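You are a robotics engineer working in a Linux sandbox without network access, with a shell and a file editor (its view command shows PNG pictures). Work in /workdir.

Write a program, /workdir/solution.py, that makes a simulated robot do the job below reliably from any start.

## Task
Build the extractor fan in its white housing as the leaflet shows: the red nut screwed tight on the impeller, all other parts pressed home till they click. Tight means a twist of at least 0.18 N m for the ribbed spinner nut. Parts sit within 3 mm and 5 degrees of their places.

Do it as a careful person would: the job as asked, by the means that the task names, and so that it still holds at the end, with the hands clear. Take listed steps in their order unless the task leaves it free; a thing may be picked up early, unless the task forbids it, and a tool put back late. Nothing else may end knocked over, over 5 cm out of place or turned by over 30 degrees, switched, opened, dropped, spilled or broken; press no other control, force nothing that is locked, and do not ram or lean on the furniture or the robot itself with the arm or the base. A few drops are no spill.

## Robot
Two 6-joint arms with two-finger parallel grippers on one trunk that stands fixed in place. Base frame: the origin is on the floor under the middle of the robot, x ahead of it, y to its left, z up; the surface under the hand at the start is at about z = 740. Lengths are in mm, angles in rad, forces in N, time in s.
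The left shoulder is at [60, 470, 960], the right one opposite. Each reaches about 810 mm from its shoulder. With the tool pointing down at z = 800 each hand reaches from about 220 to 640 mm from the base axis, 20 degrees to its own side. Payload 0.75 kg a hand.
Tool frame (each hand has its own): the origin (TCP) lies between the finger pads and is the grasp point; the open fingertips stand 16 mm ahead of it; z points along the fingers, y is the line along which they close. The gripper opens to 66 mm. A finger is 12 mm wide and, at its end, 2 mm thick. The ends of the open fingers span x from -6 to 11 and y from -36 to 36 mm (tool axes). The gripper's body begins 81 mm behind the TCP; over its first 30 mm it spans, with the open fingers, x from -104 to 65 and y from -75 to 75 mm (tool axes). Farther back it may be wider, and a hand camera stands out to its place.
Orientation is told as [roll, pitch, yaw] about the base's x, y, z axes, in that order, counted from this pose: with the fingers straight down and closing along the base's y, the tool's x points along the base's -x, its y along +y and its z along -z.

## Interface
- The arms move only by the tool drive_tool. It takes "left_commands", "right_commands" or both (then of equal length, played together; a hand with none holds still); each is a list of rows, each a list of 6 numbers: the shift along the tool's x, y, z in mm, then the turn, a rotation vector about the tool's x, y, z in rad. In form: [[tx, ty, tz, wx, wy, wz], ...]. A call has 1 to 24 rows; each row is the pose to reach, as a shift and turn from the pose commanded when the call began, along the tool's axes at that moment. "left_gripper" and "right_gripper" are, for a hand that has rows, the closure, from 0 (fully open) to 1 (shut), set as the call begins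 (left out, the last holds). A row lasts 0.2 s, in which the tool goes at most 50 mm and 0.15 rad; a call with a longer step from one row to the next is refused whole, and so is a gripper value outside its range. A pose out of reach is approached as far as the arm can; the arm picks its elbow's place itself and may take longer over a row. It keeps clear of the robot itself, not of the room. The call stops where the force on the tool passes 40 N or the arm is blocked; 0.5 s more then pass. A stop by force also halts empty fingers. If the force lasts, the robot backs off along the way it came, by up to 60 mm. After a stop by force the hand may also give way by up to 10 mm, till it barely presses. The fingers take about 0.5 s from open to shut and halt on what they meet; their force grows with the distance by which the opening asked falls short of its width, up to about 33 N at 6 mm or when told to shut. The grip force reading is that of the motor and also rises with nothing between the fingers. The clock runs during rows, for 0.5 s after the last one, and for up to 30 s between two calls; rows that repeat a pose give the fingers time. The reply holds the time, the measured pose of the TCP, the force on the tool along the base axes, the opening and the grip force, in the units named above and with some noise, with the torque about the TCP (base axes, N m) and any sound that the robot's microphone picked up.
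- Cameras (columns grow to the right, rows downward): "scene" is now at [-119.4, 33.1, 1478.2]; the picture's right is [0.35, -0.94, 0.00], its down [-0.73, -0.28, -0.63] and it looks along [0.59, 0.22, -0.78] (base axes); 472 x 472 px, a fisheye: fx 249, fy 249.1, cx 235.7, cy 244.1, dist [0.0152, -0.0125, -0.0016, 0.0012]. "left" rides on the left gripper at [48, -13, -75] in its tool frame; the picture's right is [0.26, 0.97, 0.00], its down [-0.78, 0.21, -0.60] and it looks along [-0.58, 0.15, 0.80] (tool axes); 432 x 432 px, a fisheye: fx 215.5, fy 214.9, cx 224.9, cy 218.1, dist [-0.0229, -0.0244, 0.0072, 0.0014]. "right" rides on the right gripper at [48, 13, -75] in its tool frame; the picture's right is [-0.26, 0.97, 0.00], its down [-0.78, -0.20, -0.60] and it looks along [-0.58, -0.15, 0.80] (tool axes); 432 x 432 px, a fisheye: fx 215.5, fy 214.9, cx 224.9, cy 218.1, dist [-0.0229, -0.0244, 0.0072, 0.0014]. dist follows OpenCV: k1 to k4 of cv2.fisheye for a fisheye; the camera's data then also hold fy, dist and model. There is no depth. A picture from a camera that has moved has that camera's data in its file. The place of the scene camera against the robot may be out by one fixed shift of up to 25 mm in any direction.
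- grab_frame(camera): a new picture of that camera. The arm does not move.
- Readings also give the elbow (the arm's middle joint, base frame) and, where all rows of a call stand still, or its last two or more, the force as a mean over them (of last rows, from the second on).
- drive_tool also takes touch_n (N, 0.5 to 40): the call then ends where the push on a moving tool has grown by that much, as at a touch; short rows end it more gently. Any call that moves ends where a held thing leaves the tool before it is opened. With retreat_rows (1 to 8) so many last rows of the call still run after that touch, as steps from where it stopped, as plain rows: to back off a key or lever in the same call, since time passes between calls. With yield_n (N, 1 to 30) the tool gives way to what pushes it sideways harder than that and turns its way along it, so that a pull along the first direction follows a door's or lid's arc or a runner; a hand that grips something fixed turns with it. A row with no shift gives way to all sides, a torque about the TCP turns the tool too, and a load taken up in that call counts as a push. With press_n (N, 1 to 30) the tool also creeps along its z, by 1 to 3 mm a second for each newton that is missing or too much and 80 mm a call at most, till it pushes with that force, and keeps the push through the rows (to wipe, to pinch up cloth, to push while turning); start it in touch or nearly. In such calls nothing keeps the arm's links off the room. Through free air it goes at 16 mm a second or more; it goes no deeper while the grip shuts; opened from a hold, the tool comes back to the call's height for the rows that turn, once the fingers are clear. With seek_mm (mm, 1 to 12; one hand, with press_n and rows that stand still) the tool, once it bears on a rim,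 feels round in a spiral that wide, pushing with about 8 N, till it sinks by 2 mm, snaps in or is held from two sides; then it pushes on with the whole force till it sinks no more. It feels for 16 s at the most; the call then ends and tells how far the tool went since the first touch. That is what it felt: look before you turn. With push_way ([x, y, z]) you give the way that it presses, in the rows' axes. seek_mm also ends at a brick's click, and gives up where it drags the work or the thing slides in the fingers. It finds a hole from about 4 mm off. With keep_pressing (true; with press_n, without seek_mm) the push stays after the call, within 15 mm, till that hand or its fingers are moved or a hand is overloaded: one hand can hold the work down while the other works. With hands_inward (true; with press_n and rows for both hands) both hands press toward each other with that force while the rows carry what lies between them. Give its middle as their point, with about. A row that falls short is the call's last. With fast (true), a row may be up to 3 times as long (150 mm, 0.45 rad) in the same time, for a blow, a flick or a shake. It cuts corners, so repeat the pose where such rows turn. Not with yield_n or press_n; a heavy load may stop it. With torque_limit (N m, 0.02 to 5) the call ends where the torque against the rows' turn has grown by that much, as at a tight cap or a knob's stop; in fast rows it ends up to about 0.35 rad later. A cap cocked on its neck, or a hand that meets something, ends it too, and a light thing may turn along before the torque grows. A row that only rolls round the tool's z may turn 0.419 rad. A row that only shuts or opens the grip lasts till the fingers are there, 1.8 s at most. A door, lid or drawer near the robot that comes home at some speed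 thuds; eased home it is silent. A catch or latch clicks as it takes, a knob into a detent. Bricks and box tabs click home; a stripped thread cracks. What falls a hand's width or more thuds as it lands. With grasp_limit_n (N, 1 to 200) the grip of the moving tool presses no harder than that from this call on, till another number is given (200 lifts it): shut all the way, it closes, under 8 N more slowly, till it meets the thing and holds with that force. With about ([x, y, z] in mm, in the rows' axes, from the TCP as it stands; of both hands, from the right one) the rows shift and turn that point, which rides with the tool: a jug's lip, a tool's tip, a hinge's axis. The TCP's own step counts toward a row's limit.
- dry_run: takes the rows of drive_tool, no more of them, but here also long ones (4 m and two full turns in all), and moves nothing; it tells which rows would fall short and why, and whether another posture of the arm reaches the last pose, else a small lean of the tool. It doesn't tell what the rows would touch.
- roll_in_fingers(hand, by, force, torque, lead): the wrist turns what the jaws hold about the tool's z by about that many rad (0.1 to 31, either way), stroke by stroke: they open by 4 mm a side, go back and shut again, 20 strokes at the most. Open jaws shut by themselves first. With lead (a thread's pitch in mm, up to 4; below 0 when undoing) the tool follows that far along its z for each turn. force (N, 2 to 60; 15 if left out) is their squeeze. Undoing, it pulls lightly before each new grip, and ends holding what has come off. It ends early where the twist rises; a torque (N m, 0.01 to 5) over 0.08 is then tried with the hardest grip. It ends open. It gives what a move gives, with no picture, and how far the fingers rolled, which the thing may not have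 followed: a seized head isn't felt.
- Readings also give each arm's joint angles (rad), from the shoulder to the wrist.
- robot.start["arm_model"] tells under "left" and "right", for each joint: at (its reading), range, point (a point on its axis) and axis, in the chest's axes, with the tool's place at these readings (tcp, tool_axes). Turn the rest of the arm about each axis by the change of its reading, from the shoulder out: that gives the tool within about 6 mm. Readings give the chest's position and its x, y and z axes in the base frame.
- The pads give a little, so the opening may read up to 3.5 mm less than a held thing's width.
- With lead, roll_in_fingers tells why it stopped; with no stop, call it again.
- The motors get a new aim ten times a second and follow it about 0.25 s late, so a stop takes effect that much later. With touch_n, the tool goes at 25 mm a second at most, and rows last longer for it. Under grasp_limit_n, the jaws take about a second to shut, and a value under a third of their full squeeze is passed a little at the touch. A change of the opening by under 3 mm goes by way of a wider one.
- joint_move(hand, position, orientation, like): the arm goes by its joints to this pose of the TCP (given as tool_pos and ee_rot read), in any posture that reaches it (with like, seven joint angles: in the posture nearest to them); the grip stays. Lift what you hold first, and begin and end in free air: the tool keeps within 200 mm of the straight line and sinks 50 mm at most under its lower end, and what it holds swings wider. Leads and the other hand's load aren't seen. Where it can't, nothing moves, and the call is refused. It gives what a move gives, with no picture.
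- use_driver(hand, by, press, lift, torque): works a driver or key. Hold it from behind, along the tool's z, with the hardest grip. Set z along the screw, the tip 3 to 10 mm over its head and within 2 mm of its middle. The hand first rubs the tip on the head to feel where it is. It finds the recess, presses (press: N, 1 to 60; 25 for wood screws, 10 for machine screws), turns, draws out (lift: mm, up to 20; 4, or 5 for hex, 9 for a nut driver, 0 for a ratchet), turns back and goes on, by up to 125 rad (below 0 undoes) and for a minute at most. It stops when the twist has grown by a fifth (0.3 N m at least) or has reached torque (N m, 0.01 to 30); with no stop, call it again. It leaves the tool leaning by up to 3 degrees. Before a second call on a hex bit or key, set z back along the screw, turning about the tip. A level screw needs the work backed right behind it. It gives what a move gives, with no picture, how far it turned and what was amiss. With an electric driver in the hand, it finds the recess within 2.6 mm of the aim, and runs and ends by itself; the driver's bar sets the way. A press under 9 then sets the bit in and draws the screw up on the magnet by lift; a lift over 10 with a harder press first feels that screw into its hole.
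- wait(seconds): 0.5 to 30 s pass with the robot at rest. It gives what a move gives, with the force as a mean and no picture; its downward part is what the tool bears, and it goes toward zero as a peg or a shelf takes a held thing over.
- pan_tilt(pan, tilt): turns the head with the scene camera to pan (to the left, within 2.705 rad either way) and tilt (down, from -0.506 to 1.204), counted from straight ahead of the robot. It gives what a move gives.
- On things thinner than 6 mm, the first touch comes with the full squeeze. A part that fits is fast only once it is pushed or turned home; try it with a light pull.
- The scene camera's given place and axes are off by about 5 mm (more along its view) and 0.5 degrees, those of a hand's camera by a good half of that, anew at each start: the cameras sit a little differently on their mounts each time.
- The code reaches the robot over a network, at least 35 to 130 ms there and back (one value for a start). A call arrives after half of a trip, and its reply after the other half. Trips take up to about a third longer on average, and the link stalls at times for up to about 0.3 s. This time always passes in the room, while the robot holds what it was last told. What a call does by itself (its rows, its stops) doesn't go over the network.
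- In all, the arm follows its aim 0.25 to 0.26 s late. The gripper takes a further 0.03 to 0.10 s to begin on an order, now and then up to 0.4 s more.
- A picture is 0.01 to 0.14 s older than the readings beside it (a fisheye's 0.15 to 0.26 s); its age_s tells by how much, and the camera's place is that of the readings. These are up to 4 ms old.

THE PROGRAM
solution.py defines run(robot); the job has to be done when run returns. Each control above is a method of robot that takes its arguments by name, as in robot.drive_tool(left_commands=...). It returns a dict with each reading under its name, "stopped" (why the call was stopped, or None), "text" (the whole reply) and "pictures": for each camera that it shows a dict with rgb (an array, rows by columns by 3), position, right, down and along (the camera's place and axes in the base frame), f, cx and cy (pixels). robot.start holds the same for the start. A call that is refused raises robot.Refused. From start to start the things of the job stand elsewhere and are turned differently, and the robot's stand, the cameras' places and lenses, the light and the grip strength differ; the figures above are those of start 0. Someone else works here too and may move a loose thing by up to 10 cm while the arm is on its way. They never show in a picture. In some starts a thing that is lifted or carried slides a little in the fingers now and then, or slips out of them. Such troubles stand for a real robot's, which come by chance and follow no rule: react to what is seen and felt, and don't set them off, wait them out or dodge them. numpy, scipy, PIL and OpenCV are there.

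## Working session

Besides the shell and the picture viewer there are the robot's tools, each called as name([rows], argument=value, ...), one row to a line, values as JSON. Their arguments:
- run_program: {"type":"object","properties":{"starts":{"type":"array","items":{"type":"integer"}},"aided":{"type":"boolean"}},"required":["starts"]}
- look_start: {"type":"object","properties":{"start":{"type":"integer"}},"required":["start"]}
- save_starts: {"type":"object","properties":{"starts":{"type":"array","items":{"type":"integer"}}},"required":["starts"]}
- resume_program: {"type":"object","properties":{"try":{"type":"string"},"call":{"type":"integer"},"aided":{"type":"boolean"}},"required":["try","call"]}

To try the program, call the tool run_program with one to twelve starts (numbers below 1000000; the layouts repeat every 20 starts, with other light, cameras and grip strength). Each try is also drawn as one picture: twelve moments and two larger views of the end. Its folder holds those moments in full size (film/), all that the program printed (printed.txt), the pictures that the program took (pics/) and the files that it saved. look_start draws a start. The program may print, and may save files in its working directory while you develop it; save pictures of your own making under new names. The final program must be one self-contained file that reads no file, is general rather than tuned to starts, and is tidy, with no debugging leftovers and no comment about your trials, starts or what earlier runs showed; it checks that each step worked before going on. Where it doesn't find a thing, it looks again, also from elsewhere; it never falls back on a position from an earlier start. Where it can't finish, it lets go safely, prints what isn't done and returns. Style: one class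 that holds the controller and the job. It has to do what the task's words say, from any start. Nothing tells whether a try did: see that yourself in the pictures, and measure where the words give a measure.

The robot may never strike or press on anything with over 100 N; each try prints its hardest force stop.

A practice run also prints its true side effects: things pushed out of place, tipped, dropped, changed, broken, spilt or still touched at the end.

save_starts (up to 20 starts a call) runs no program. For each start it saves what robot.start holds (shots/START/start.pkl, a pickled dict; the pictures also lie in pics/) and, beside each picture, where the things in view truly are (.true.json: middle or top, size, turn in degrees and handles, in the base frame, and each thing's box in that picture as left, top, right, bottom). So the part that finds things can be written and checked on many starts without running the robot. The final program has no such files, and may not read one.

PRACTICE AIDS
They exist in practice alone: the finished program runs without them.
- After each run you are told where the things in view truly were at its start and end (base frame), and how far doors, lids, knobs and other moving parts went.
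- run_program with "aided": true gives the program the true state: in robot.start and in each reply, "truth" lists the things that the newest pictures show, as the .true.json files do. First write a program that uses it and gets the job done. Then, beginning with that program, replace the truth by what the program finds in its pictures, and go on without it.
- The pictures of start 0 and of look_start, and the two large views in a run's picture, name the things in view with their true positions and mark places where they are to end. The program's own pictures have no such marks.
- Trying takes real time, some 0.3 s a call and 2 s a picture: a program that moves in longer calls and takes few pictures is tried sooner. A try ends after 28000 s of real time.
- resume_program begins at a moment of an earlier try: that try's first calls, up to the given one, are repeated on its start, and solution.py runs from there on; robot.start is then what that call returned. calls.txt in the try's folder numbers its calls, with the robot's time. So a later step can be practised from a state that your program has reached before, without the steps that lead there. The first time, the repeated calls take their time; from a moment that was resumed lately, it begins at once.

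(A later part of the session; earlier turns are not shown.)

```bash
cd /workdir; f=runs/006_start0/log.txt; grep -E "housing|!!" $f | cut -d' ' -f3- | tr '\n' ';'; echo; grep calibrated $f | sed -n '9p;$p'; grep -E "settle|NEW" $f | cut -c1-210 | head -80 | sed 's/settle left//; s/  */ /g; s/\.[0-9][0-9] *\]\]/]]/' | awk '{print}' | cut -c1-160
```

```text
housing left 0.81 180;housing left 0.74 182;housing left 0.81 242;housing left 0.84 223;housing left 0.82 235;housing left 0.79 278;housing left 0.81 233;housing left 0.71 241;housing left 0.76 251;housing right 0.77 172;housing right 0.77 190;housing right 0.77 244;housing right 0.84 231;housing right 0.80 224;housing right 0.76 274;housing right 0.60 178;housing right 0.77 265;housing right 0.24 79; c222 !! stopped in row 2 (right hand): the force on the tool passed its limit at 40 N (the readings are from after the stop); the commanded pose is now the measured one;
29.8 c20 calibrated [-3.65 -4.86 -0.2  -0.  ] [ 0.26 -0.31 -0.41 -2.16  2.19  4.53] [ 1.23 -1.48 -0.24] [0. 0. 0. 0. 0. 0.] [0. 0. 0.] [1.77 2.67 4.39 1.45 5.19 3.36 2.21 3.49 4.3 ]
57.7 c37 calibrated [-0.75 -1.43  0.84 -0.  ] [ 0.6  -0.4  -0.38 -2.12  2.24  4.77] [ 1.9  -1.18 -0.43] [-0.19 -0.25 -0.01  0.05  2.26 -1.92] [-0.05 -1.61  2.85] [ 1.98  2.29  4.07  1.04  5.33  4.43  2.99  3.    4.47  2.18 14.23  5.53  3.8   8.5   5.8   3.16  1.6 ]
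67.1 c41 NEW
67.1 c41 [ 1.2 -1.57 -1.09 -0.44 -0.39 -0.24] [[ -2.6 -22.82 8.16 13.09 -15.21 -1.48] [ -4.11 -3.05 4.58 12.59 -10.92 -6]]
68.0 c42 [-0.82 1.35 -1.99 0.02 0.48 -0.2 ] [[ -2.6 -22.82 15.05 6.63 -15.96 -1.48] [ -4.11 -4.75 4.58 12.59 -10.92 -0]]
69.0 c43 [-0.03 3.49 -2.3 0.3 0.55 0.23] [[ -2.6 -26.01 15.05 5.81 -15.96 -1.48] [ -1.14 -4.75 13.74 12.59 -10.92 -1]]
70.0 c44 [ 3.45 1.66 4.46 -0.17 -0.68 0.34] [[ -2.6 -28.32 15.05 12.67 -15.96 -1.48] [ 1.54 -4.75 8.49 12.59 -9.52 -1]]
71.0 c45 [ 1.61 0.42 3.41 -0.05 -0.33 -0.05] [[ -2.6 -29.78 10.11 12.67 -12.79 -1.48] [ 3.45 -4.75 8.49 11.17 -9.52 -1]]
72.0 c46 [ 0.07 -1.15 1.9 -0.2 -0.29 0.05] [[ -2.6 -31.32 9.97 12.67 -12.79 -1.48] [ 2.16 -4.75 8.49 11.17 -12.46 -3]]
73.0 c47 [ 0.43 0.51 0.24 -0.13 -0. 0.02] [[ -1.26 -32.32 11.73 12.67 -14.5 0.94] [ 2.16 -4.75 8.49 8.36 -12.46 -3]]
74.0 c48 [-0.05 0.24 -0.17 -0.12 -0. 0.18] [[ -1.26 -33.48 11.73 12.67 -16.98 0.94] [ 1.92 -4.75 11.5 8.36 -12.46 -3]]
74.0 c48 NEW
74.0 c48 [ 0.77 -1.14 -2.93 -0.12 -0. 0.18] [[ -1.26 -33.48 11.73 12.67 -16.98 0.94] [ 1.92 -4.75 11.5 8.36 -12.46 -3]]
75.0 c49 [ 0.06 -0.44 -0.62 -0.22 0.19 0.56] [[ -1.83 -33.48 10.82 12.67 -18.22 -7.68] [ 1.92 -3.26 11.5 8.36 -12.46 -3]]
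76.0 c50 [-0.17 0.03 -0.6 0.17 0.03 -0.08] [[ -1.76 -33.48 9.87 12.67 -18.22 -5.09] [ 1.92 -2.26 11.5 7.61 -12.46 -3]]
77.0 c51 [-0.39 0.62 -0.68 0.29 0.11 -0.18] [[ -1.76 -33.48 11.45 12.67 -18.22 -5.09] [ 1.92 -2.74 11.5 7.61 -10.67 -3]]
78.0 c52 [ 0.57 0.97 -0.83 0.3 -0.25 -0.05] [[ -1.76 -33.88 11.45 12.67 -18.22 -5.09] [ 2.26 -2.74 14.46 7.61 -13.18 -4.1 ]]
79.0 c53 [-1.19 1.85 -3.67 0.77 0.37 0.01] [[ -1.76 -33.88 11.45 12.67 -14.53 -5.09] [ 2.07 -2.74 19.62 12.25 -13.18 -4.1 ]]
80.1 c54 [-0.24 -0.66 0.18 -0.12 -0. 0.1 ] [[ -1.76 -33.88 11.45 12.67 -14.53 -5.09] [ 2.07 -2.46 18.72 11.62 -13.27 -4.1 ]]
81.1 c55 [-0.25 -0.39 0.2 -0.22 0.06 0.01] [[ -1.64 -33.88 12.27 12.67 -14.53 -3.83] [ 2.07 -2.97 18.72 11.62 -13.27 -4.1 ]]
82.1 c56 NEW
82.1 c56 [-3.6 3.49 5.73 -0.04 0.11 0.16] [[ -1.64 -33.91 12.27 12.72 -12.05 -3.83] [ 2.07 -2.97 17.06 11.62 -13.27 -4.1 ]]
83.1 c57 [ 1.22 -0.64 7.76 -0.92 -0.63 -0.04] [[ -1.64 -40.9 12.27 12.72 -12.05 -0.12] [ 2.07 -2.97 12.92 11.62 -13.27 -4.1 ]]
84.1 c58 [ 0.6 -0.86 2.1 -0.78 -0.02 0.08] [[ -1.64 -41.98 12.27 6.32 -14.9 -0.12] [ 3.02 -2.97 11.55 11.62 -13.27 -3]]
85.1 c59 [-0.03 -0.67 1.32 -0.37 -0. -0.3 ] [[ -1.64 -42.95 11.59 0.82 -15.82 -0.12] [ 3.44 -2.97 11.55 11.62 -13.27 -3]]
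86.1 c60 [ 0.15 0.66 0.31 0.19 0.01 -0.22] [[ -1.64 -43.47 11.59 1.47 -13.19 -0.12] [ 3.95 -2.97 11.55 11.62 -13.27 -0]]
87.1 c61 [-0.06 0.77 -0.18 0.36 0.05 -0.28] [[ -1.64 -43.71 11.59 1.47 -13.19 -0.12] [ 4.34 -2.97 11.25 11.62 -9.79 2]]
88.4 c62 [-0.35 0.67 -0.78 0.28 0.12 -0.22] [[ -1.64 -44.24 11.59 1.47 -13.19 -0.12] [ 4.7 -2.97 11.25 11.62 -8.48 6.2 ]]
89.4 c63 [-0.65 0.09 -1.49 0.46 0.16 -0.13] [[ -1.64 -41.97 11.59 1.47 -13.19 -0.12] [ 3.53 -2.97 8.84 11.62 -3.56 5]]
90.4 c64 NEW
90.4 c64 [ 3.22 -1.2 -2.73 -0.14 0.31 0.52] [[ -2.96 -41.97 9.02 1.47 -13.19 -0.12] [ 3.53 -1.13 8.84 14.11 -1.98 5]]
91.4 c65 [ 0.59 -3.12 2.76 -0.88 -0.01 0.23] [[ -2.96 -41.97 4.29 1.47 -13.19 -3.4 ] [ 2.29 -0.39 8.84 14.11 -7.9 5]]
92.4 c66 [ 2.08 0.26 1.73 0.22 -0.44 0.04] [[ -2.38 -41.97 -3.4 8.15 -10.69 -4.85] [ 2.29 1.81 8.84 14.11 -7.9 5]]
93.4 c67 [-0.92 -0.45 -0.93 0.32 0.11 0.11] [[ -2.38 -41.97 -2.99 8.15 -10.69 -4.85] [ 0.46 2.44 8.84 18.27 -6.55 5]]
94.4 c68 [-1.67 -1.23 -1.27 -0.03 0.55 -0.01] [[ -3.62 -41.97 -5.43 8.15 -10.69 -3.87] [ 0.46 4.58 8.84 12.59 -2.18 5]]
95.4 c69 [ 0.38 1. 0.39 -0.12 -0. 0.03] [[ -2. -41.97 1.03 5.26 -10.69 -3.87] [ 0.46 1.03 8.84 12.59 -6.84 5]]
96.4 c70 [ 0.69 1.02 0.18 -0.03 -0.07 0.12] [[ -2. -42.99 1.03 5.26 -11.45 -3.87] [ 1.44 1.03 10.42 12.59 -6.84 5]]
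97.4 c71 [-0.9 -0.24 -0.84 0.24 -0. 0.12] [[ -2. -42.77 1.03 5.26 -10.27 -3.87] [ -0.44 1.03 11.3 12.59 -6.84 5]]
98.4 c72 NEW
98.4 c72 [ 1.96 -0.54 -2.79 0.1 -0.16 -0.03] [[ -3.26 -42.77 1.03 5.26 -10.27 -4.62] [ -0.44 1.03 5.49 14.72 -3.84 5]]
99.4 c73 [-1.36 1.06 -2.14 0.33 0.37 0.19] [[ -3.26 -42.77 10.41 5.26 -12.33 -4.62] [ -1.18 -1.72 5.49 18.19 -3.84 5]]
100.4 c74 [-1.87 0.77 -6.43 -0.09 0.43 0.2 ] [[ -3.42 -43.41 10.41 5.26 -12.33 -6.41] [ -1.18 -1.72 15.09 14.89 -13.44 5]]
101.4 c75 [-0.45 2.12 -3.98 0.36 -0.28 -0.11] [[ -2.86 -43.41 10.41 10.19 -20.93 -5.56] [ -1.18 -4. 24.69 14.89 -13.44 5]]
102.4 c76 [-0.24 0.01 1.65 -0.41 0.05 0.02] [[ -2.86 -45.45 10.41 10.19 -18.27 -5.56] [ -0.43 -4. 24.14 10.35 -13.44 5]]
103.4 c77 [ 0.42 0.31 1.65 -0.08 0.06 -0.06] [[ -2.86 -45.87 10.41 8.97 -13.33 -5.56] [ 0.34 -4. 20.19 10.35 -13.44 5]]
104.4 c78 [ 0.26 0.07 0.42 -0.24 0.22 0.66] [[ -2.86 -45.98 9.65 12.54 -13.33 -5.56] [ -0.12 -4. 20.19 10.35 -13.03 -4]]
105.4 c79 [-0.26 0.05 -0.36 0.03 0.17 0.17] [[ -2.86 -45.98 9.61 12.54 -13.33 -6.77] [ -0.12 -4. 20.19 9.87 -11.87 -4]]
105.4 c79 NEW
105.4 c79 [-0.72 -4.65 4. 0.03 0.17 0.17] [[ -2.86 -45.98 9.61 12.54 -13.33 -6.77] [ -0.12 -4. 20.19 9.87 -11.87 -4]]
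106.4 c80 [-0.51 0.26 -1.25 0.53 0.38 0.14] [[ -3.33 -45.98 11.62 12.54 -13.33 -7.66] [ -0.12 -3.93 20.19 11.33 -10.66 -4]]
107.4 c81 [-0.1 0.56 -0.36 0.52 0.2 0.09] [[ -3.59 -45.98 8.49 12.54 -13.33 -9.03] [ -0.12 -2.77 20.19 14.63 -4.44 -4]]
108.4 c82 [ 0.75 -0.07 -0.06 -0.21 0.06 0.05] [[ -3.59 -45.98 8.51 12.54 -13.33 -9.03] [ -0.12 -2.2 20.19 9.11 -7.51 -4]]
109.4 c83 [-0.16 0.43 -0.35 -0.16 0.29 0.25] [[ -3.59 -45.98 11.01 11.57 -13.96 -9.03] [ 0.29 -3.18 20.19 9.11 -7.51 -4]]
110.4 c84 [ 0.65 -0.37 2.03 -0.22 -0.12 -0.07] [[ -3.59 -46.45 11.01 9.26 -13.96 -6.58] [ 0.9 -3.18 16.72 9.11 -7.51 -4]]
111.4 c85 [ 0.88 0.07 0.61 -0.08 -0.22 0.08] [[ -3.59 -46.55 10.88 9.26 -13.96 -6.58] [ 0.93 -3.18 16.72 9.11 -7.51 -4]]
112.4 c86 [ 0.35 -0.27 0.44 -0.01 -0.11 -0.29] [[ -3.59 -46.55 8.31 9.26 -13.36 -6.58] [ 1.68 -2.25 16.72 9.11 -7.51 -4]]
113.4 c87 NEW
113.4 c87 [-3.63 5.04 -0.71 0.16 -0.24 -0.25] [[ -3.59 -46.55 7.13 11.21 -13.36 -6.58] [ 1.69 -2. 16.72 9.11 -7.51 -2]]
114.4 c88 [-0.41 1.04 -2.86 -0.35 -0.55 -0.23] [[ -3.59 -48.17 7.13 11.21 -22.16 -6.58] [ 2.37 -2. 26.32 8.7 -7.51 0]]
115.4 c89 [-0.21 -0.15 -0.11 0.07 0.11 -0.22] [[ -3.59 -43.89 7.13 11.21 -12.56 -6.58] [ 2.45 -2. 16.72 8.7 -7.51 3]]
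117.6 c90 NEW
117.6 c90 [ 0.01 0.35 -3.83 1.06 0.56 -0.2 ] [[ -3.59 -34.29 7.13 11.21 -2.96 -12.01] [ 0.43 -2. 8.58 18.3 -7.51 3]]
118.6 c91 [ 0.8 -0.8 -0.93 0.5 0.45 0.16] [[ -4.54 -34.29 -2.18 11.21 -2.96 -15.39] [ 0.43 3.93 8.58 20.65 2.01 3]]
119.6 c92 [ 1.03 -0.57 0.93 0.19 -0.03 0.15] [[ -5.1 -34.29 -6.64 11.21 -2.96 -18.41] [ 0.43 4.83 8.58 23.24 5.03 3]]
120.6 c93 [ 0.44 -0.07 0.33 0.2 -0.03 0.16] [[ -5.54 -34.29 -8.56 11.21 -2.96 -21.94] [ 0.43 5.31 8.58 26.36 6.74 3]]
121.6 c94 [-0.24 0.34 -0.47 0.2 -0.04 0.17] [[ -6.07 -34.29 -7.22 11.21 -2.96 -25.91] [ 0.43 5.33 8.58 29.79 6.04 3]]
122.6 c95 [ 1.67 -1.46 1.74 -0.76 -0.28 0.01] [[ -3.92 -34.29 -7.22 11.21 -2.96 -17.15] [ 0.43 5.33 5.99 20.19 6.04 3]]
123.6 c96 [ 0.57 1.96 -0.99 0.14 -0.07 0.79] [[ -3.92 -33.97 -4.67 20.75 -5.6 -17.15] [ 1.2 5.33 5.99 20.19 6.04 -6]]
124.6 c97 [-1.06 0.97 -1.43 0.18 0.27 -0.11] [[ -3.92 -33.97 -4.67 20.75 -4.27 -11.75] [ 2.42 5.87 8.38 17. 6.04 -6]]
125.5 c98 NEW
125.5 c98 [-0.87 -0.89 -1.77 0.05 0.02 -0.26] [[ -3.92 -33.97 -4.67 20.75 -4.27 -11.75] [ 2.16 5.69 5.14 17. 6.04 -6]]
126.5 c99 [ 0.49 0.94 -0.36 -0.08 0.09 0.03] [[ -1.5 -33.97 -4.67 20.75 -4.18 -11.75] [ 2.16 6.26 5.06 17. 6.04 -6]]
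127.5 c100 [-0.72 0.05 0.15 -0.12 0.27 0.32] [[ -1.5 -33.97 -4.67 19.54 -4.18 -11.75] [ 1.83 5.5 5.06 17. 6.04 -10]]
128.6 c101 [ 0.13 -1.21 -0.18 -0.4 -0.14 0.11] [[ -1.5 -33.63 -4.67 15.83 -4.18 -11.43] [ 1.83 5.5 5.98 17. 0.86 -10]]
129.6 c102 [-0.33 -0.75 0.25 -0.01 0.22 0.02] [[ -2.36 -33.63 -4.67 14.23 0.42 -11.43] [ 1.83 6.43 2.87 17. 0.86 -10]]
130.6 c103 [ 0.98 -0.02 0.53 0.01 -0.03 0.01] [[ -1.63 -33.63 -7.61 14.18 0.42 -11.43] [ 1.83 7.23 2.87 17. 2.28 -10]]
131.6 c104 [ 0.89 0.11 0.52 0.14 -0.09 0.06] [[ -1.63 -33.63 -10.23 14.18 0.42 -11.43] [ 1.92 7.86 2.87 17. 3.88 -10]]
132.6 c105 [-0.7 0.03 -0.18 0.18 -0.03 0.07] [[ -1.63 -33.63 -8.17 14.18 0.42 -11.43] [ 0.84 6.96 2.87 19.39 3.29 -10]]
133.6 c106 NEW
133.6 c106 [-1.13 1.61 0.84 0.24 0.09 0.01] [[ -1.89 -28.9 -8.17 14.18 0.42 -12.38] [ 0.84 6.96 2.97 21.18 3.29 -10]]
134.6 c107 [-0.68 0.23 -0.18 -0.25 -0.05 0.29] [[ -1.89 -30.98 -8.17 14.18 0.42 -12.38] [ 1.05 6.96 7.65 19.13 -1.17 -10]]
135.6 c108 [ 0.84 -1.17 -0.3 -0.4 -0.3 -0.2 ] [[ -1.89 -29.46 -8.17 10.26 -5.32 -7.67] [ 1.05 6.96 7.13 19.13 -1.17 -10]]
```

```bash
cd /workdir; ls; wc -l src/* dev/*; cat mk.sh; cat src/a_geometry.py
```

```text
dev
mk.sh
pics
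runs
shots
solution.py
src
start0
v
   167 src/a_geometry.py
   224 src/b_vision.py
    28 src/c_models.py
   223 src/d_control.py
    99 dev/ba.py
   205 dev/ba0.pkl
   325 dev/ba1.pkl
    28 dev/ba2.py
    33 dev/cal.py
    16 dev/e1.py
    29 dev/e2.py
    23 dev/e3.py
    19 dev/e4.py
    26 dev/geo.py
    32 dev/hooks.py
    32 dev/kin.py
    48 dev/lib0.py
    14 dev/sheet.py
    21 dev/t1.py
    13 dev/t2.py
    22 dev/t3.py
    20 dev/t4.py
    54 dev/vis.py
    19 dev/zoom.py
  1720 total
#!/bin/bash
cd /workdir; cat src/[a-y]_*.py dev/hooks.py dev/$1.py > solution.py && python3 -c "import ast;ast.parse(open('solution.py').read())"
"""Builds the extractor fan: motor, impeller, nut, three modules, cover, five slats.

Lengths are in mm, angles in rad unless a name says degrees; poses are 4 x 4 matrices in the base frame.
"""
from types import SimpleNamespace as Record

import cv2
import numpy as np
from scipy.spatial.transform import Rotation

# ---------------------------------------------------------------- geometry


def rotation(vector):
    return cv2.Rodrigues(np.asarray(vector, float))[0]


def rot_x(angle):
    c, s = np.cos(angle), np.sin(angle)
    return np.array([[1, 0, 0], [0, c, -s], [0, s, c]])


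def rot_y(angle):
    c, s = np.cos(angle), np.sin(angle)
    return np.array([[c, 0, s], [0, 1, 0], [-s, 0, c]])


def rot_z(angle):
    c, s = np.cos(angle), np.sin(angle)
    return np.array([[c, -s, 0], [s, c, 0], [0, 0, 1]])


def pose(axes=None, place=(0, 0, 0)):
    T = np.eye(4)
    if axes is not None:
        T[:3, :3] = axes
    T[:3, 3] = place
    return T


def shift(x=0., y=0., z=0.):
    return pose(None, (x, y, z))


def inverse(T):
    return pose(T[:3, :3].T, -T[:3, :3].T @ T[:3, 3])


def apply(T, points):
    return np.asarray(points, float) @ T[:3, :3].T + T[:3, 3]


def from_twist(twist):
    return pose(rotation(twist[3:]), twist[:3])


def to_twist(T):
    return np.r_[T[:3, 3], Rotation.from_matrix(T[:3, :3]).as_rotvec()]


def turned(T, axes, point):
    """Pose T after the rotation `axes` (base frame) about `point`."""
    return pose(axes, point - axes @ point) @ T


def between(A, B, part):
    turn = to_twist(inverse(A) @ B)[3:]
    return pose(A[:3, :3] @ rotation(turn * part), A[:3, 3] + (B[:3, 3] - A[:3, 3]) * part)


def yaw_of(T):
    return np.arctan2(T[1, 0] - T[0, 1], T[0, 0] + T[1, 1])


def tilt_of(T):
    return np.arccos(np.clip(T[2, 2], -1, 1))


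def wrap(angle, period=2 * np.pi):
    return (angle + period / 2) % period - period / 2


def norm(vectors):
    return np.linalg.norm(vectors, axis=-1)


def unit(vectors):
    return vectors / np.maximum(norm(vectors), 1e-12)[..., None]


# ---------------------------------------------------------------- the arms

HANDS = ('left', 'right')
OTHER = {'left': 'right', 'right': 'left'}
SIDE = {'left': 1, 'right': -1}
SHOULDER = {'left': np.array([60., 470, 960]), 'right': np.array([60., -470, 960])}
UPPER_ARM, FOREARM, HAND = np.array([59.55, 0, 300]), 300., 199.74
LOWEST = np.array([-3., -1.8, .25, -3., -1.8, -3.])
HIGHEST = np.array([3., 1.2217, 3.05, 3., 2.19, 3.])
STIFFNESS = np.array([43., 265, 227, 78, 37, 10.4])                  # N m per rad
SAG = np.radians([0, .03, 0, -.2, .1, 0])                            # unread yield per N m of weight
DOWN = np.diag([-1., 1, -1])
FLANGE = rot_y(np.pi / 2)
MOUNT = {'left': pose(rotation([-.5442, -.4187, 1.2644]), [48.2, -12.8, -74.4]),
         'right': pose(rotation([-.4484, -.5826, 1.7598]), [48.2, 12.6, -75.9])}
OPENING = 66.


def leaning(heading, lean, sway=0.):
    """Tool axes (degrees): fingers lean toward `heading`, close across it, and sway about it."""
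    heading, lean, sway = np.radians([heading, lean, sway])
    return rot_z(heading) @ rot_x(sway) @ rot_y(-lean) @ DOWN


def chain(hand, q):
    """Tool pose, joint axes and points on them, for waist, shoulder, elbow and three wrist angles."""
    waist = rot_z(q[0])
    upper = waist @ rot_y(q[1])
    fore = upper @ rot_y(q[2] - np.pi / 2)
    rolled = fore @ rot_x(q[3])
    bent = rolled @ rot_y(q[4])
    elbow = SHOULDER[hand] + upper @ UPPER_ARM
    wrist = elbow + FOREARM * fore[:, 0]
    axes = np.array([waist[:, 2], waist[:, 1], waist[:, 1], fore[:, 0], rolled[:, 1], bent[:, 0]])
    points = np.array([SHOULDER[hand]] * 2 + [elbow] + [wrist] * 3)
    return pose(bent @ rot_x(q[5]) @ FLANGE, wrist + HAND * bent[:, 0]), axes, points


def forward(hand, q):
    return chain(hand, q)[0]


def jacobian(hand, q):
    T, axes, points = chain(hand, q)
    return np.vstack([np.cross(axes, T[:3, 3] - points).T, axes.T])


def solve(hand, T, near=None):
    """Joint angles for a tool pose, elbow up, the wrist as `near` has it; out of reach, the elbow is straight."""
    wrist = T[:3, 3] - HAND * T[:3, 2] - SHOULDER[hand]
    upper = norm(UPPER_ARM)
    span = np.clip(norm(wrist), 20, upper + FOREARM - 1e-6)
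    rise = np.arctan2(wrist[2], np.hypot(wrist[0], wrist[1]))
    at_shoulder = np.arccos((upper ** 2 + span ** 2 - FOREARM ** 2) / (2 * upper * span))
    at_wrist = np.arccos((FOREARM ** 2 + span ** 2 - upper ** 2) / (2 * FOREARM * span))
    waist = np.arctan2(wrist[1], wrist[0])
    shoulder = np.arctan2(UPPER_ARM[2], UPPER_ARM[0]) - rise - at_shoulder
    M = (rot_z(waist) @ rot_y(at_wrist - rise)).T @ T[:3, :3] @ FLANGE.T
    q = np.array([waist, shoulder, np.pi / 2 - rise + at_wrist - shoulder,
                  np.arctan2(M[1, 0], -M[2, 0]), np.arccos(np.clip(M[0, 0], -1, 1)), np.arctan2(M[0, 1], M[0, 2])])
    if near is None:
        return q
    options = [near + wrap(option - near) for option in (q, q * [1, 1, 1, 1, -1, 1] + [0, 0, 0, np.pi, 0, np.pi])]
    return min(options, key=lambda option: norm(option - near))


def weight_torque(hand, q):
    """What the arm's own weight puts on each joint, in N m."""
    T, axes, points = chain(hand, q)
    masses = ((1., points[1] + .65 * (points[2] - points[1]), 2), (.9, points[2] + .55 * (points[3] - points[2]), 3),
              (.85, apply(T, [-15, 0, -110]), 6))
    torque = np.zeros(6)
    for mass, centre, joints in masses:
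        torque[:joints] += (np.cross(centre - points, [0, 0, -9.81e-3 * mass]) * axes).sum(1)[:joints]
    return torque
```

```bash
cd /workdir; cat src/b_vision.py src/c_models.py
```

```text
# ---------------------------------------------------------------- pictures and outlines


def make_picture(data):
    axes = np.array([data['right'], data['down'], data['along']], float).T
    left, _, right = np.linalg.svd(axes)
    told = pose(left @ right, data['position'])
    return Record(rgb=np.asarray(data['rgb'], np.float32), focal=np.array([data['f'], data.get('fy', data['f'])]),
                  centre=np.array([data['cx'], data['cy']]), dist=np.array(data['dist']), told=told, pose=told,
                  blockers=[])


def to_pixels(picture, seen):
    """Fisheye projection of points given in the camera's frame."""
    off_axis = np.maximum(np.hypot(seen[..., 0], seen[..., 1]), 1e-9)
    angle = np.arctan2(off_axis, seen[..., 2])
    radius = angle * np.polyval(np.r_[picture.dist[::-1], 1], angle ** 2)
    return picture.centre + picture.focal * (radius / off_axis)[..., None] * seen[..., :2]


def project(picture, points):
    return to_pixels(picture, apply(inverse(picture.pose), points))


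def rays(picture, pixels):
    flat = (np.asarray(pixels, float) - picture.centre) / picture.focal
    radius = angle = norm(flat)
    for _ in range(8):
        angle = radius / np.polyval(np.r_[picture.dist[::-1], 1], angle ** 2)
    seen = np.concatenate([unit(flat) * np.sin(angle)[..., None], np.cos(angle)[..., None]], -1)
    return seen @ picture.pose[:3, :3].T


def on_level(picture, pixels, height):
    way, eye = rays(picture, pixels), picture.pose[:3, 3]
    return eye + way * ((height - eye[2]) / np.minimum(way[..., 2], -1e-3))[..., None]


def sample(image, pixels):
    pixels = pixels.astype(np.float32)
    return cv2.remap(image, pixels[..., 0], pixels[..., 1], cv2.INTER_LINEAR)


def in_frame(picture, pixels, border=4):
    size = np.array(picture.rgb.shape[1::-1])
    inside = (pixels > border).all(-1) & (pixels < size - 1 - border).all(-1)
    return inside & (norm((pixels - picture.centre) / picture.focal) < 1. - border / picture.focal[0])


def circle(radius, centre=(0, 0), corners=32):
    angles = np.arange(corners) * 2 * np.pi / corners
    return radius * np.c_[np.cos(angles), np.sin(angles)] + centre


def rectangle(half_x, half_y, centre=(0, 0)):
    return np.array([[1., -1], [1, 1], [-1, 1], [-1, -1]]) * [half_x, half_y] + centre


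def solid(*levels):
    """A convex body from stacked (height, polygon) levels, with its faces and edges."""
    corner = np.array([np.c_[polygon, np.full(len(polygon), height)] for height, polygon in levels], float)
    following = np.roll(corner, -1, 1)
    sides = unit(np.cross(following[1:] - corner[:-1], corner[1:] - following[:-1]))
    up = np.tile([0., 0, 1], (1, corner.shape[1], 1))
    normal = np.concatenate([-up, sides, up])
    offset = (normal * np.concatenate([corner[:1], corner[:-1], corner[-1:]])).sum(2)
    face = np.arange(offset.size).reshape(offset.shape)
    return Record(normal=normal.reshape(-1, 3), offset=offset.ravel(), corners=corner.reshape(-1, 3),
                  start=np.concatenate([corner, corner[:-1]]).reshape(-1, 3),
                  end=np.concatenate([following, corner[1:]]).reshape(-1, 3),
                  face_a=np.r_[face[:-1].ravel(), face[1:-1].ravel()],
                  face_b=np.r_[face[1:].ravel(), np.roll(face[1:-1], 1, 1).ravel()])


def prism(polygon, bottom, top):
    return solid((bottom, polygon), (top, polygon))


def turned_body(*profile):
    return solid(*[(height, circle(radius)) for height, radius in profile])


def silhouette(body, eye):
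    """Starts, ends and outward directions of the edges that bound a convex body as seen from `eye`."""
    facing = body.normal @ eye > body.offset
    rim = facing[body.face_a] != facing[body.face_b]
    return body.start[rim], body.end[rim], body.normal[body.face_a[rim]] + body.normal[body.face_b[rim]]


def loop(polygon, height):
    """A level polygon as edges, in the form of `silhouette`."""
    start = np.c_[polygon, np.full(len(polygon), height)]
    end = np.roll(start, -1, 0)
    return start, end, np.cross(end - start, [0, 0, 1])


def hidden(body, eye, points, margin=0.):
    """Which points a convex body, grown by `margin`, hides from `eye`."""
    a = body.normal @ eye - body.offset - margin
    b = points @ body.normal.T - body.offset - margin
    crossing = a / np.where(a == b, 1e-9, a - b)
    enter = np.where((a > 0) & (b <= 0), crossing, 0).max(1)
    leave = np.where((a <= 0) & (b > 0), crossing, 1).min(1)
    return (enter < leave) & ~((a > 0) & (b > 0)).any(1)


def unblocked(picture, points, blockers=()):
    free = np.ones(len(points), bool)
    for body, T, margin in list(picture.blockers) + list(blockers):
        back = inverse(T)
        free &= ~hidden(body, apply(back, picture.pose[:3, 3]), apply(back, points), margin)
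    return free


def edge_points(picture, model, T, blockers=(), spacing=3.):
    """Points along the edges of a model at pose T that the picture should show.

    A model's `edges(eye)` lists (starts, ends, outward directions, colour); the colour is a weighting of red, green
    and blue that falls across the edge going outward. Its `bodies` hide edges behind them.
    """
    eye = apply(inverse(T), picture.pose[:3, 3])
    found = []
    for start, end, outward, colour in model.edges(eye):
        length = norm(project(picture, apply(T, start)) - project(picture, apply(T, end)))
        run = np.r_[0, np.cumsum(np.minimum(length, 400))]
        at = np.arange(spacing / 2, run[-1], spacing)
        i = np.searchsorted(run, at) - 1
        part = (at - run[i]) / (run[i + 1] - run[i])
        found.append((start[i] + (end - start)[i] * part[:, None], (end - start)[i], outward[i],
                      np.tile(colour, (len(i), 1))))
    points, along, outward, colour = (np.concatenate(column) for column in zip(*found))
    pixels = project(picture, apply(T, points))
    own = [(body, T, -.3) for body in model.bodies]
    keep = in_frame(picture, pixels) & unblocked(picture, apply(T, points), own + list(blockers))
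    points, pixels = points[keep], pixels[keep]
    tangent = unit(project(picture, apply(T, points + .01 * unit(along[keep]))) - pixels)
    normal = tangent[:, ::-1] * [1, -1]
    away = project(picture, apply(T, points + .01 * unit(outward[keep]))) - pixels
    normal *= np.sign((normal * away).sum(1))[:, None]
    return Record(points=points, pixels=pixels, normal=normal, colour=colour[keep].astype(np.float32))


def match_edges(picture, edges, reach):
    """Looks across each edge point for the best step; adds where it lies and how much it counts."""
    steps = np.arange(-reach - 1, reach + 1.01, .5)
    line = edges.pixels[:, None] + steps[None, :, None] * edges.normal[:, None]
    aside = (edges.normal[:, ::-1] * [1, -1])[:, None]
    profile = sum(sample(picture.rgb, line + k * aside) for k in (-1, 0, 1)) / 3
    profile = (profile * edges.colour[:, None]).sum(2)
    fall, steps = profile[:, :-2] - profile[:, 2:], steps[1:-1]
    best = np.argmax((fall * np.exp(-.5 * (steps / reach) ** 2))[:, 1:-1], 1) + 1
    before, peak, after = (fall[np.arange(len(fall)), best + k] for k in (-1, 0, 1))
    offset = steps[best] + .5 * np.clip(.5 * (before - after) / np.minimum(before - 2 * peak + after, -1e-6), -1, 1)
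    edges.found = edges.pixels + offset[:, None] * edges.normal
    edges.weight = np.clip(peak / 20, 0, 1) * (peak > 4) * (peak >= np.maximum(before, after))
    return edges


def edge_error(picture, edges, T):
    return ((edges.found - project(picture, apply(T, edges.points))) * edges.normal).sum(1)


def fit(pictures, model, T, spread, reaches=(6, 4, 2.5, 2), blockers=(), prior=None):
    """Refines a model's pose on its edges in one or more pictures.

    `spread` is how far the pose may stray from `prior` along and about the model's own axes. Returns the pose, the
    information that the pictures hold on it, and the share and number of edge points that agree.
    """
    prior = T if prior is None else prior
    hold = np.diag(1 / np.maximum(spread, 1e-6) ** 2)
    nudges = [from_twist(twist) for twist in np.eye(6) * 1e-4]
    result = Record(pose=T, information=np.zeros((6, 6)), share=0., count=0)
    for reach in reaches:
        views = [(picture, edge_points(picture, model, T, blockers)) for picture in pictures]
        views = [(picture, match_edges(picture, edges, reach)) for picture, edges in views if len(edges.points)]
        if not views:
            return result
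        weight = np.concatenate([edges.weight for _, edges in views])
        for _ in range(3):
            error, *nudged = (np.concatenate([edge_error(picture, edges, T @ nudge) for picture, edges in views])
                              for nudge in [np.eye(4)] + nudges)
            slope = (error - np.array(nudged)).T / 1e-4
            trust = weight / (1 + (error / (reach / 4)) ** 2)
            information = slope.T @ (slope * trust[:, None])
            pull = slope.T @ (trust * error) - hold @ to_twist(inverse(prior) @ T)
            T = T @ from_twist(np.linalg.solve(information + hold, pull))
    agree = (abs(error) < 1.2) & (weight > 0)
    return Record(pose=T, information=information, share=agree.mean(), count=agree.sum())


def slide_into_place(picture, model, T, reach, turns=(0,), scales=(1,), blockers=()):
    """Where the model's outline best fits the picture when slid, turned and scaled: its edge points and pixels."""
    edges = edge_points(picture, model, T, blockers, spacing=4)
    if len(edges.points) < 10:
        return edges, None
    blur = cv2.GaussianBlur(picture.rgb, (0, 0), 2.)
    across, down = cv2.Sobel(blur, -1, 1, 0) / 8, cv2.Sobel(blur, -1, 0, 1) / 8
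    steps = np.arange(-reach, reach + 1, 2)
    slides = np.stack(np.meshgrid(steps, steps), -1).reshape(-1, 2)
    middle, best, best_score = edges.pixels.mean(0), None, -np.inf
    for turn in turns:
        for scale in scales:
            pixels = (edges.pixels - middle) @ rot_z(turn)[:2, :2].T * scale + middle
            tried = pixels[:, None] + slides
            rise = sum((sample(slope, tried) * edges.colour[:, None]).sum(2) * edges.normal[:, k:k + 1]
                       for k, slope in enumerate((across, down)))
            score = np.clip(-rise, -4, 10).sum(0)
            if score.max() > best_score:
                best, best_score = pixels + slides[score.argmax()], score.max()
    return edges, best


def pose_from_pixels(picture, points, pixels, T, spread):
    """The pose near T that puts model points on these pixels."""
    prior, hold = T, np.diag(1 / np.maximum(spread, 1e-6) ** 2)
    for _ in range(5):
        now = project(picture, apply(T, points))
        slope = np.stack([(project(picture, apply(T @ from_twist(twist), points)) - now).ravel() / 1e-4
                          for twist in np.eye(6) * 1e-4], 1)
        pull = slope.T @ (pixels - now).ravel() - hold @ to_twist(inverse(prior) @ T)
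        T = T @ from_twist(np.linalg.solve(slope.T @ slope + hold, pull))
    return T


# ---------------------------------------------------------------- the things

TABLE = 740.
PLATE = 65.                                                          # top of the housing above the table
BRIGHT, DARK = np.full(3, 1 / 3), np.full(3, -1 / 3)
WHITE_ON_BLUE, DARK_ON_WHITE = np.array([1, 0, -.3]), np.array([0, 0, -1.])


def finger_bodies(width):
    shape = ((-90, -26, 24, 0, 28), (-45, -30, 30, 0, 27), (16.5, -3, 10, 0, 2.5))
    return [solid(*[(z, rectangle((x1 - x0) / 2, (y1 - y0) / 2, ((x0 + x1) / 2, side * (width + y0 + y1) / 2)))
                    for z, x0, x1, y0, y1 in shape]) for side in (1, -1)]


def housing_model():
    sockets = [prism(circle(12.2, (0, 72.2)), 0, 6.7), prism(rectangle(23.45, 11.4, (0, -72.2)), 0, 6.7),
               prism(rectangle(12.3, 17.35, (-72.1, 0)), 0, 6.9)]
    plate = prism(rectangle(93.1, 93.1), -2.8, 0)

    def edges(eye):
        return ([(*silhouette(socket, eye), DARK_ON_WHITE) for socket in sockets]
                + [(*silhouette(plate, eye), WHITE_ON_BLUE), (*loop(circle(50.4, corners=72), 0), DARK)])
    return Record(edges=edges, bodies=sockets)


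HOUSING = housing_model()
```

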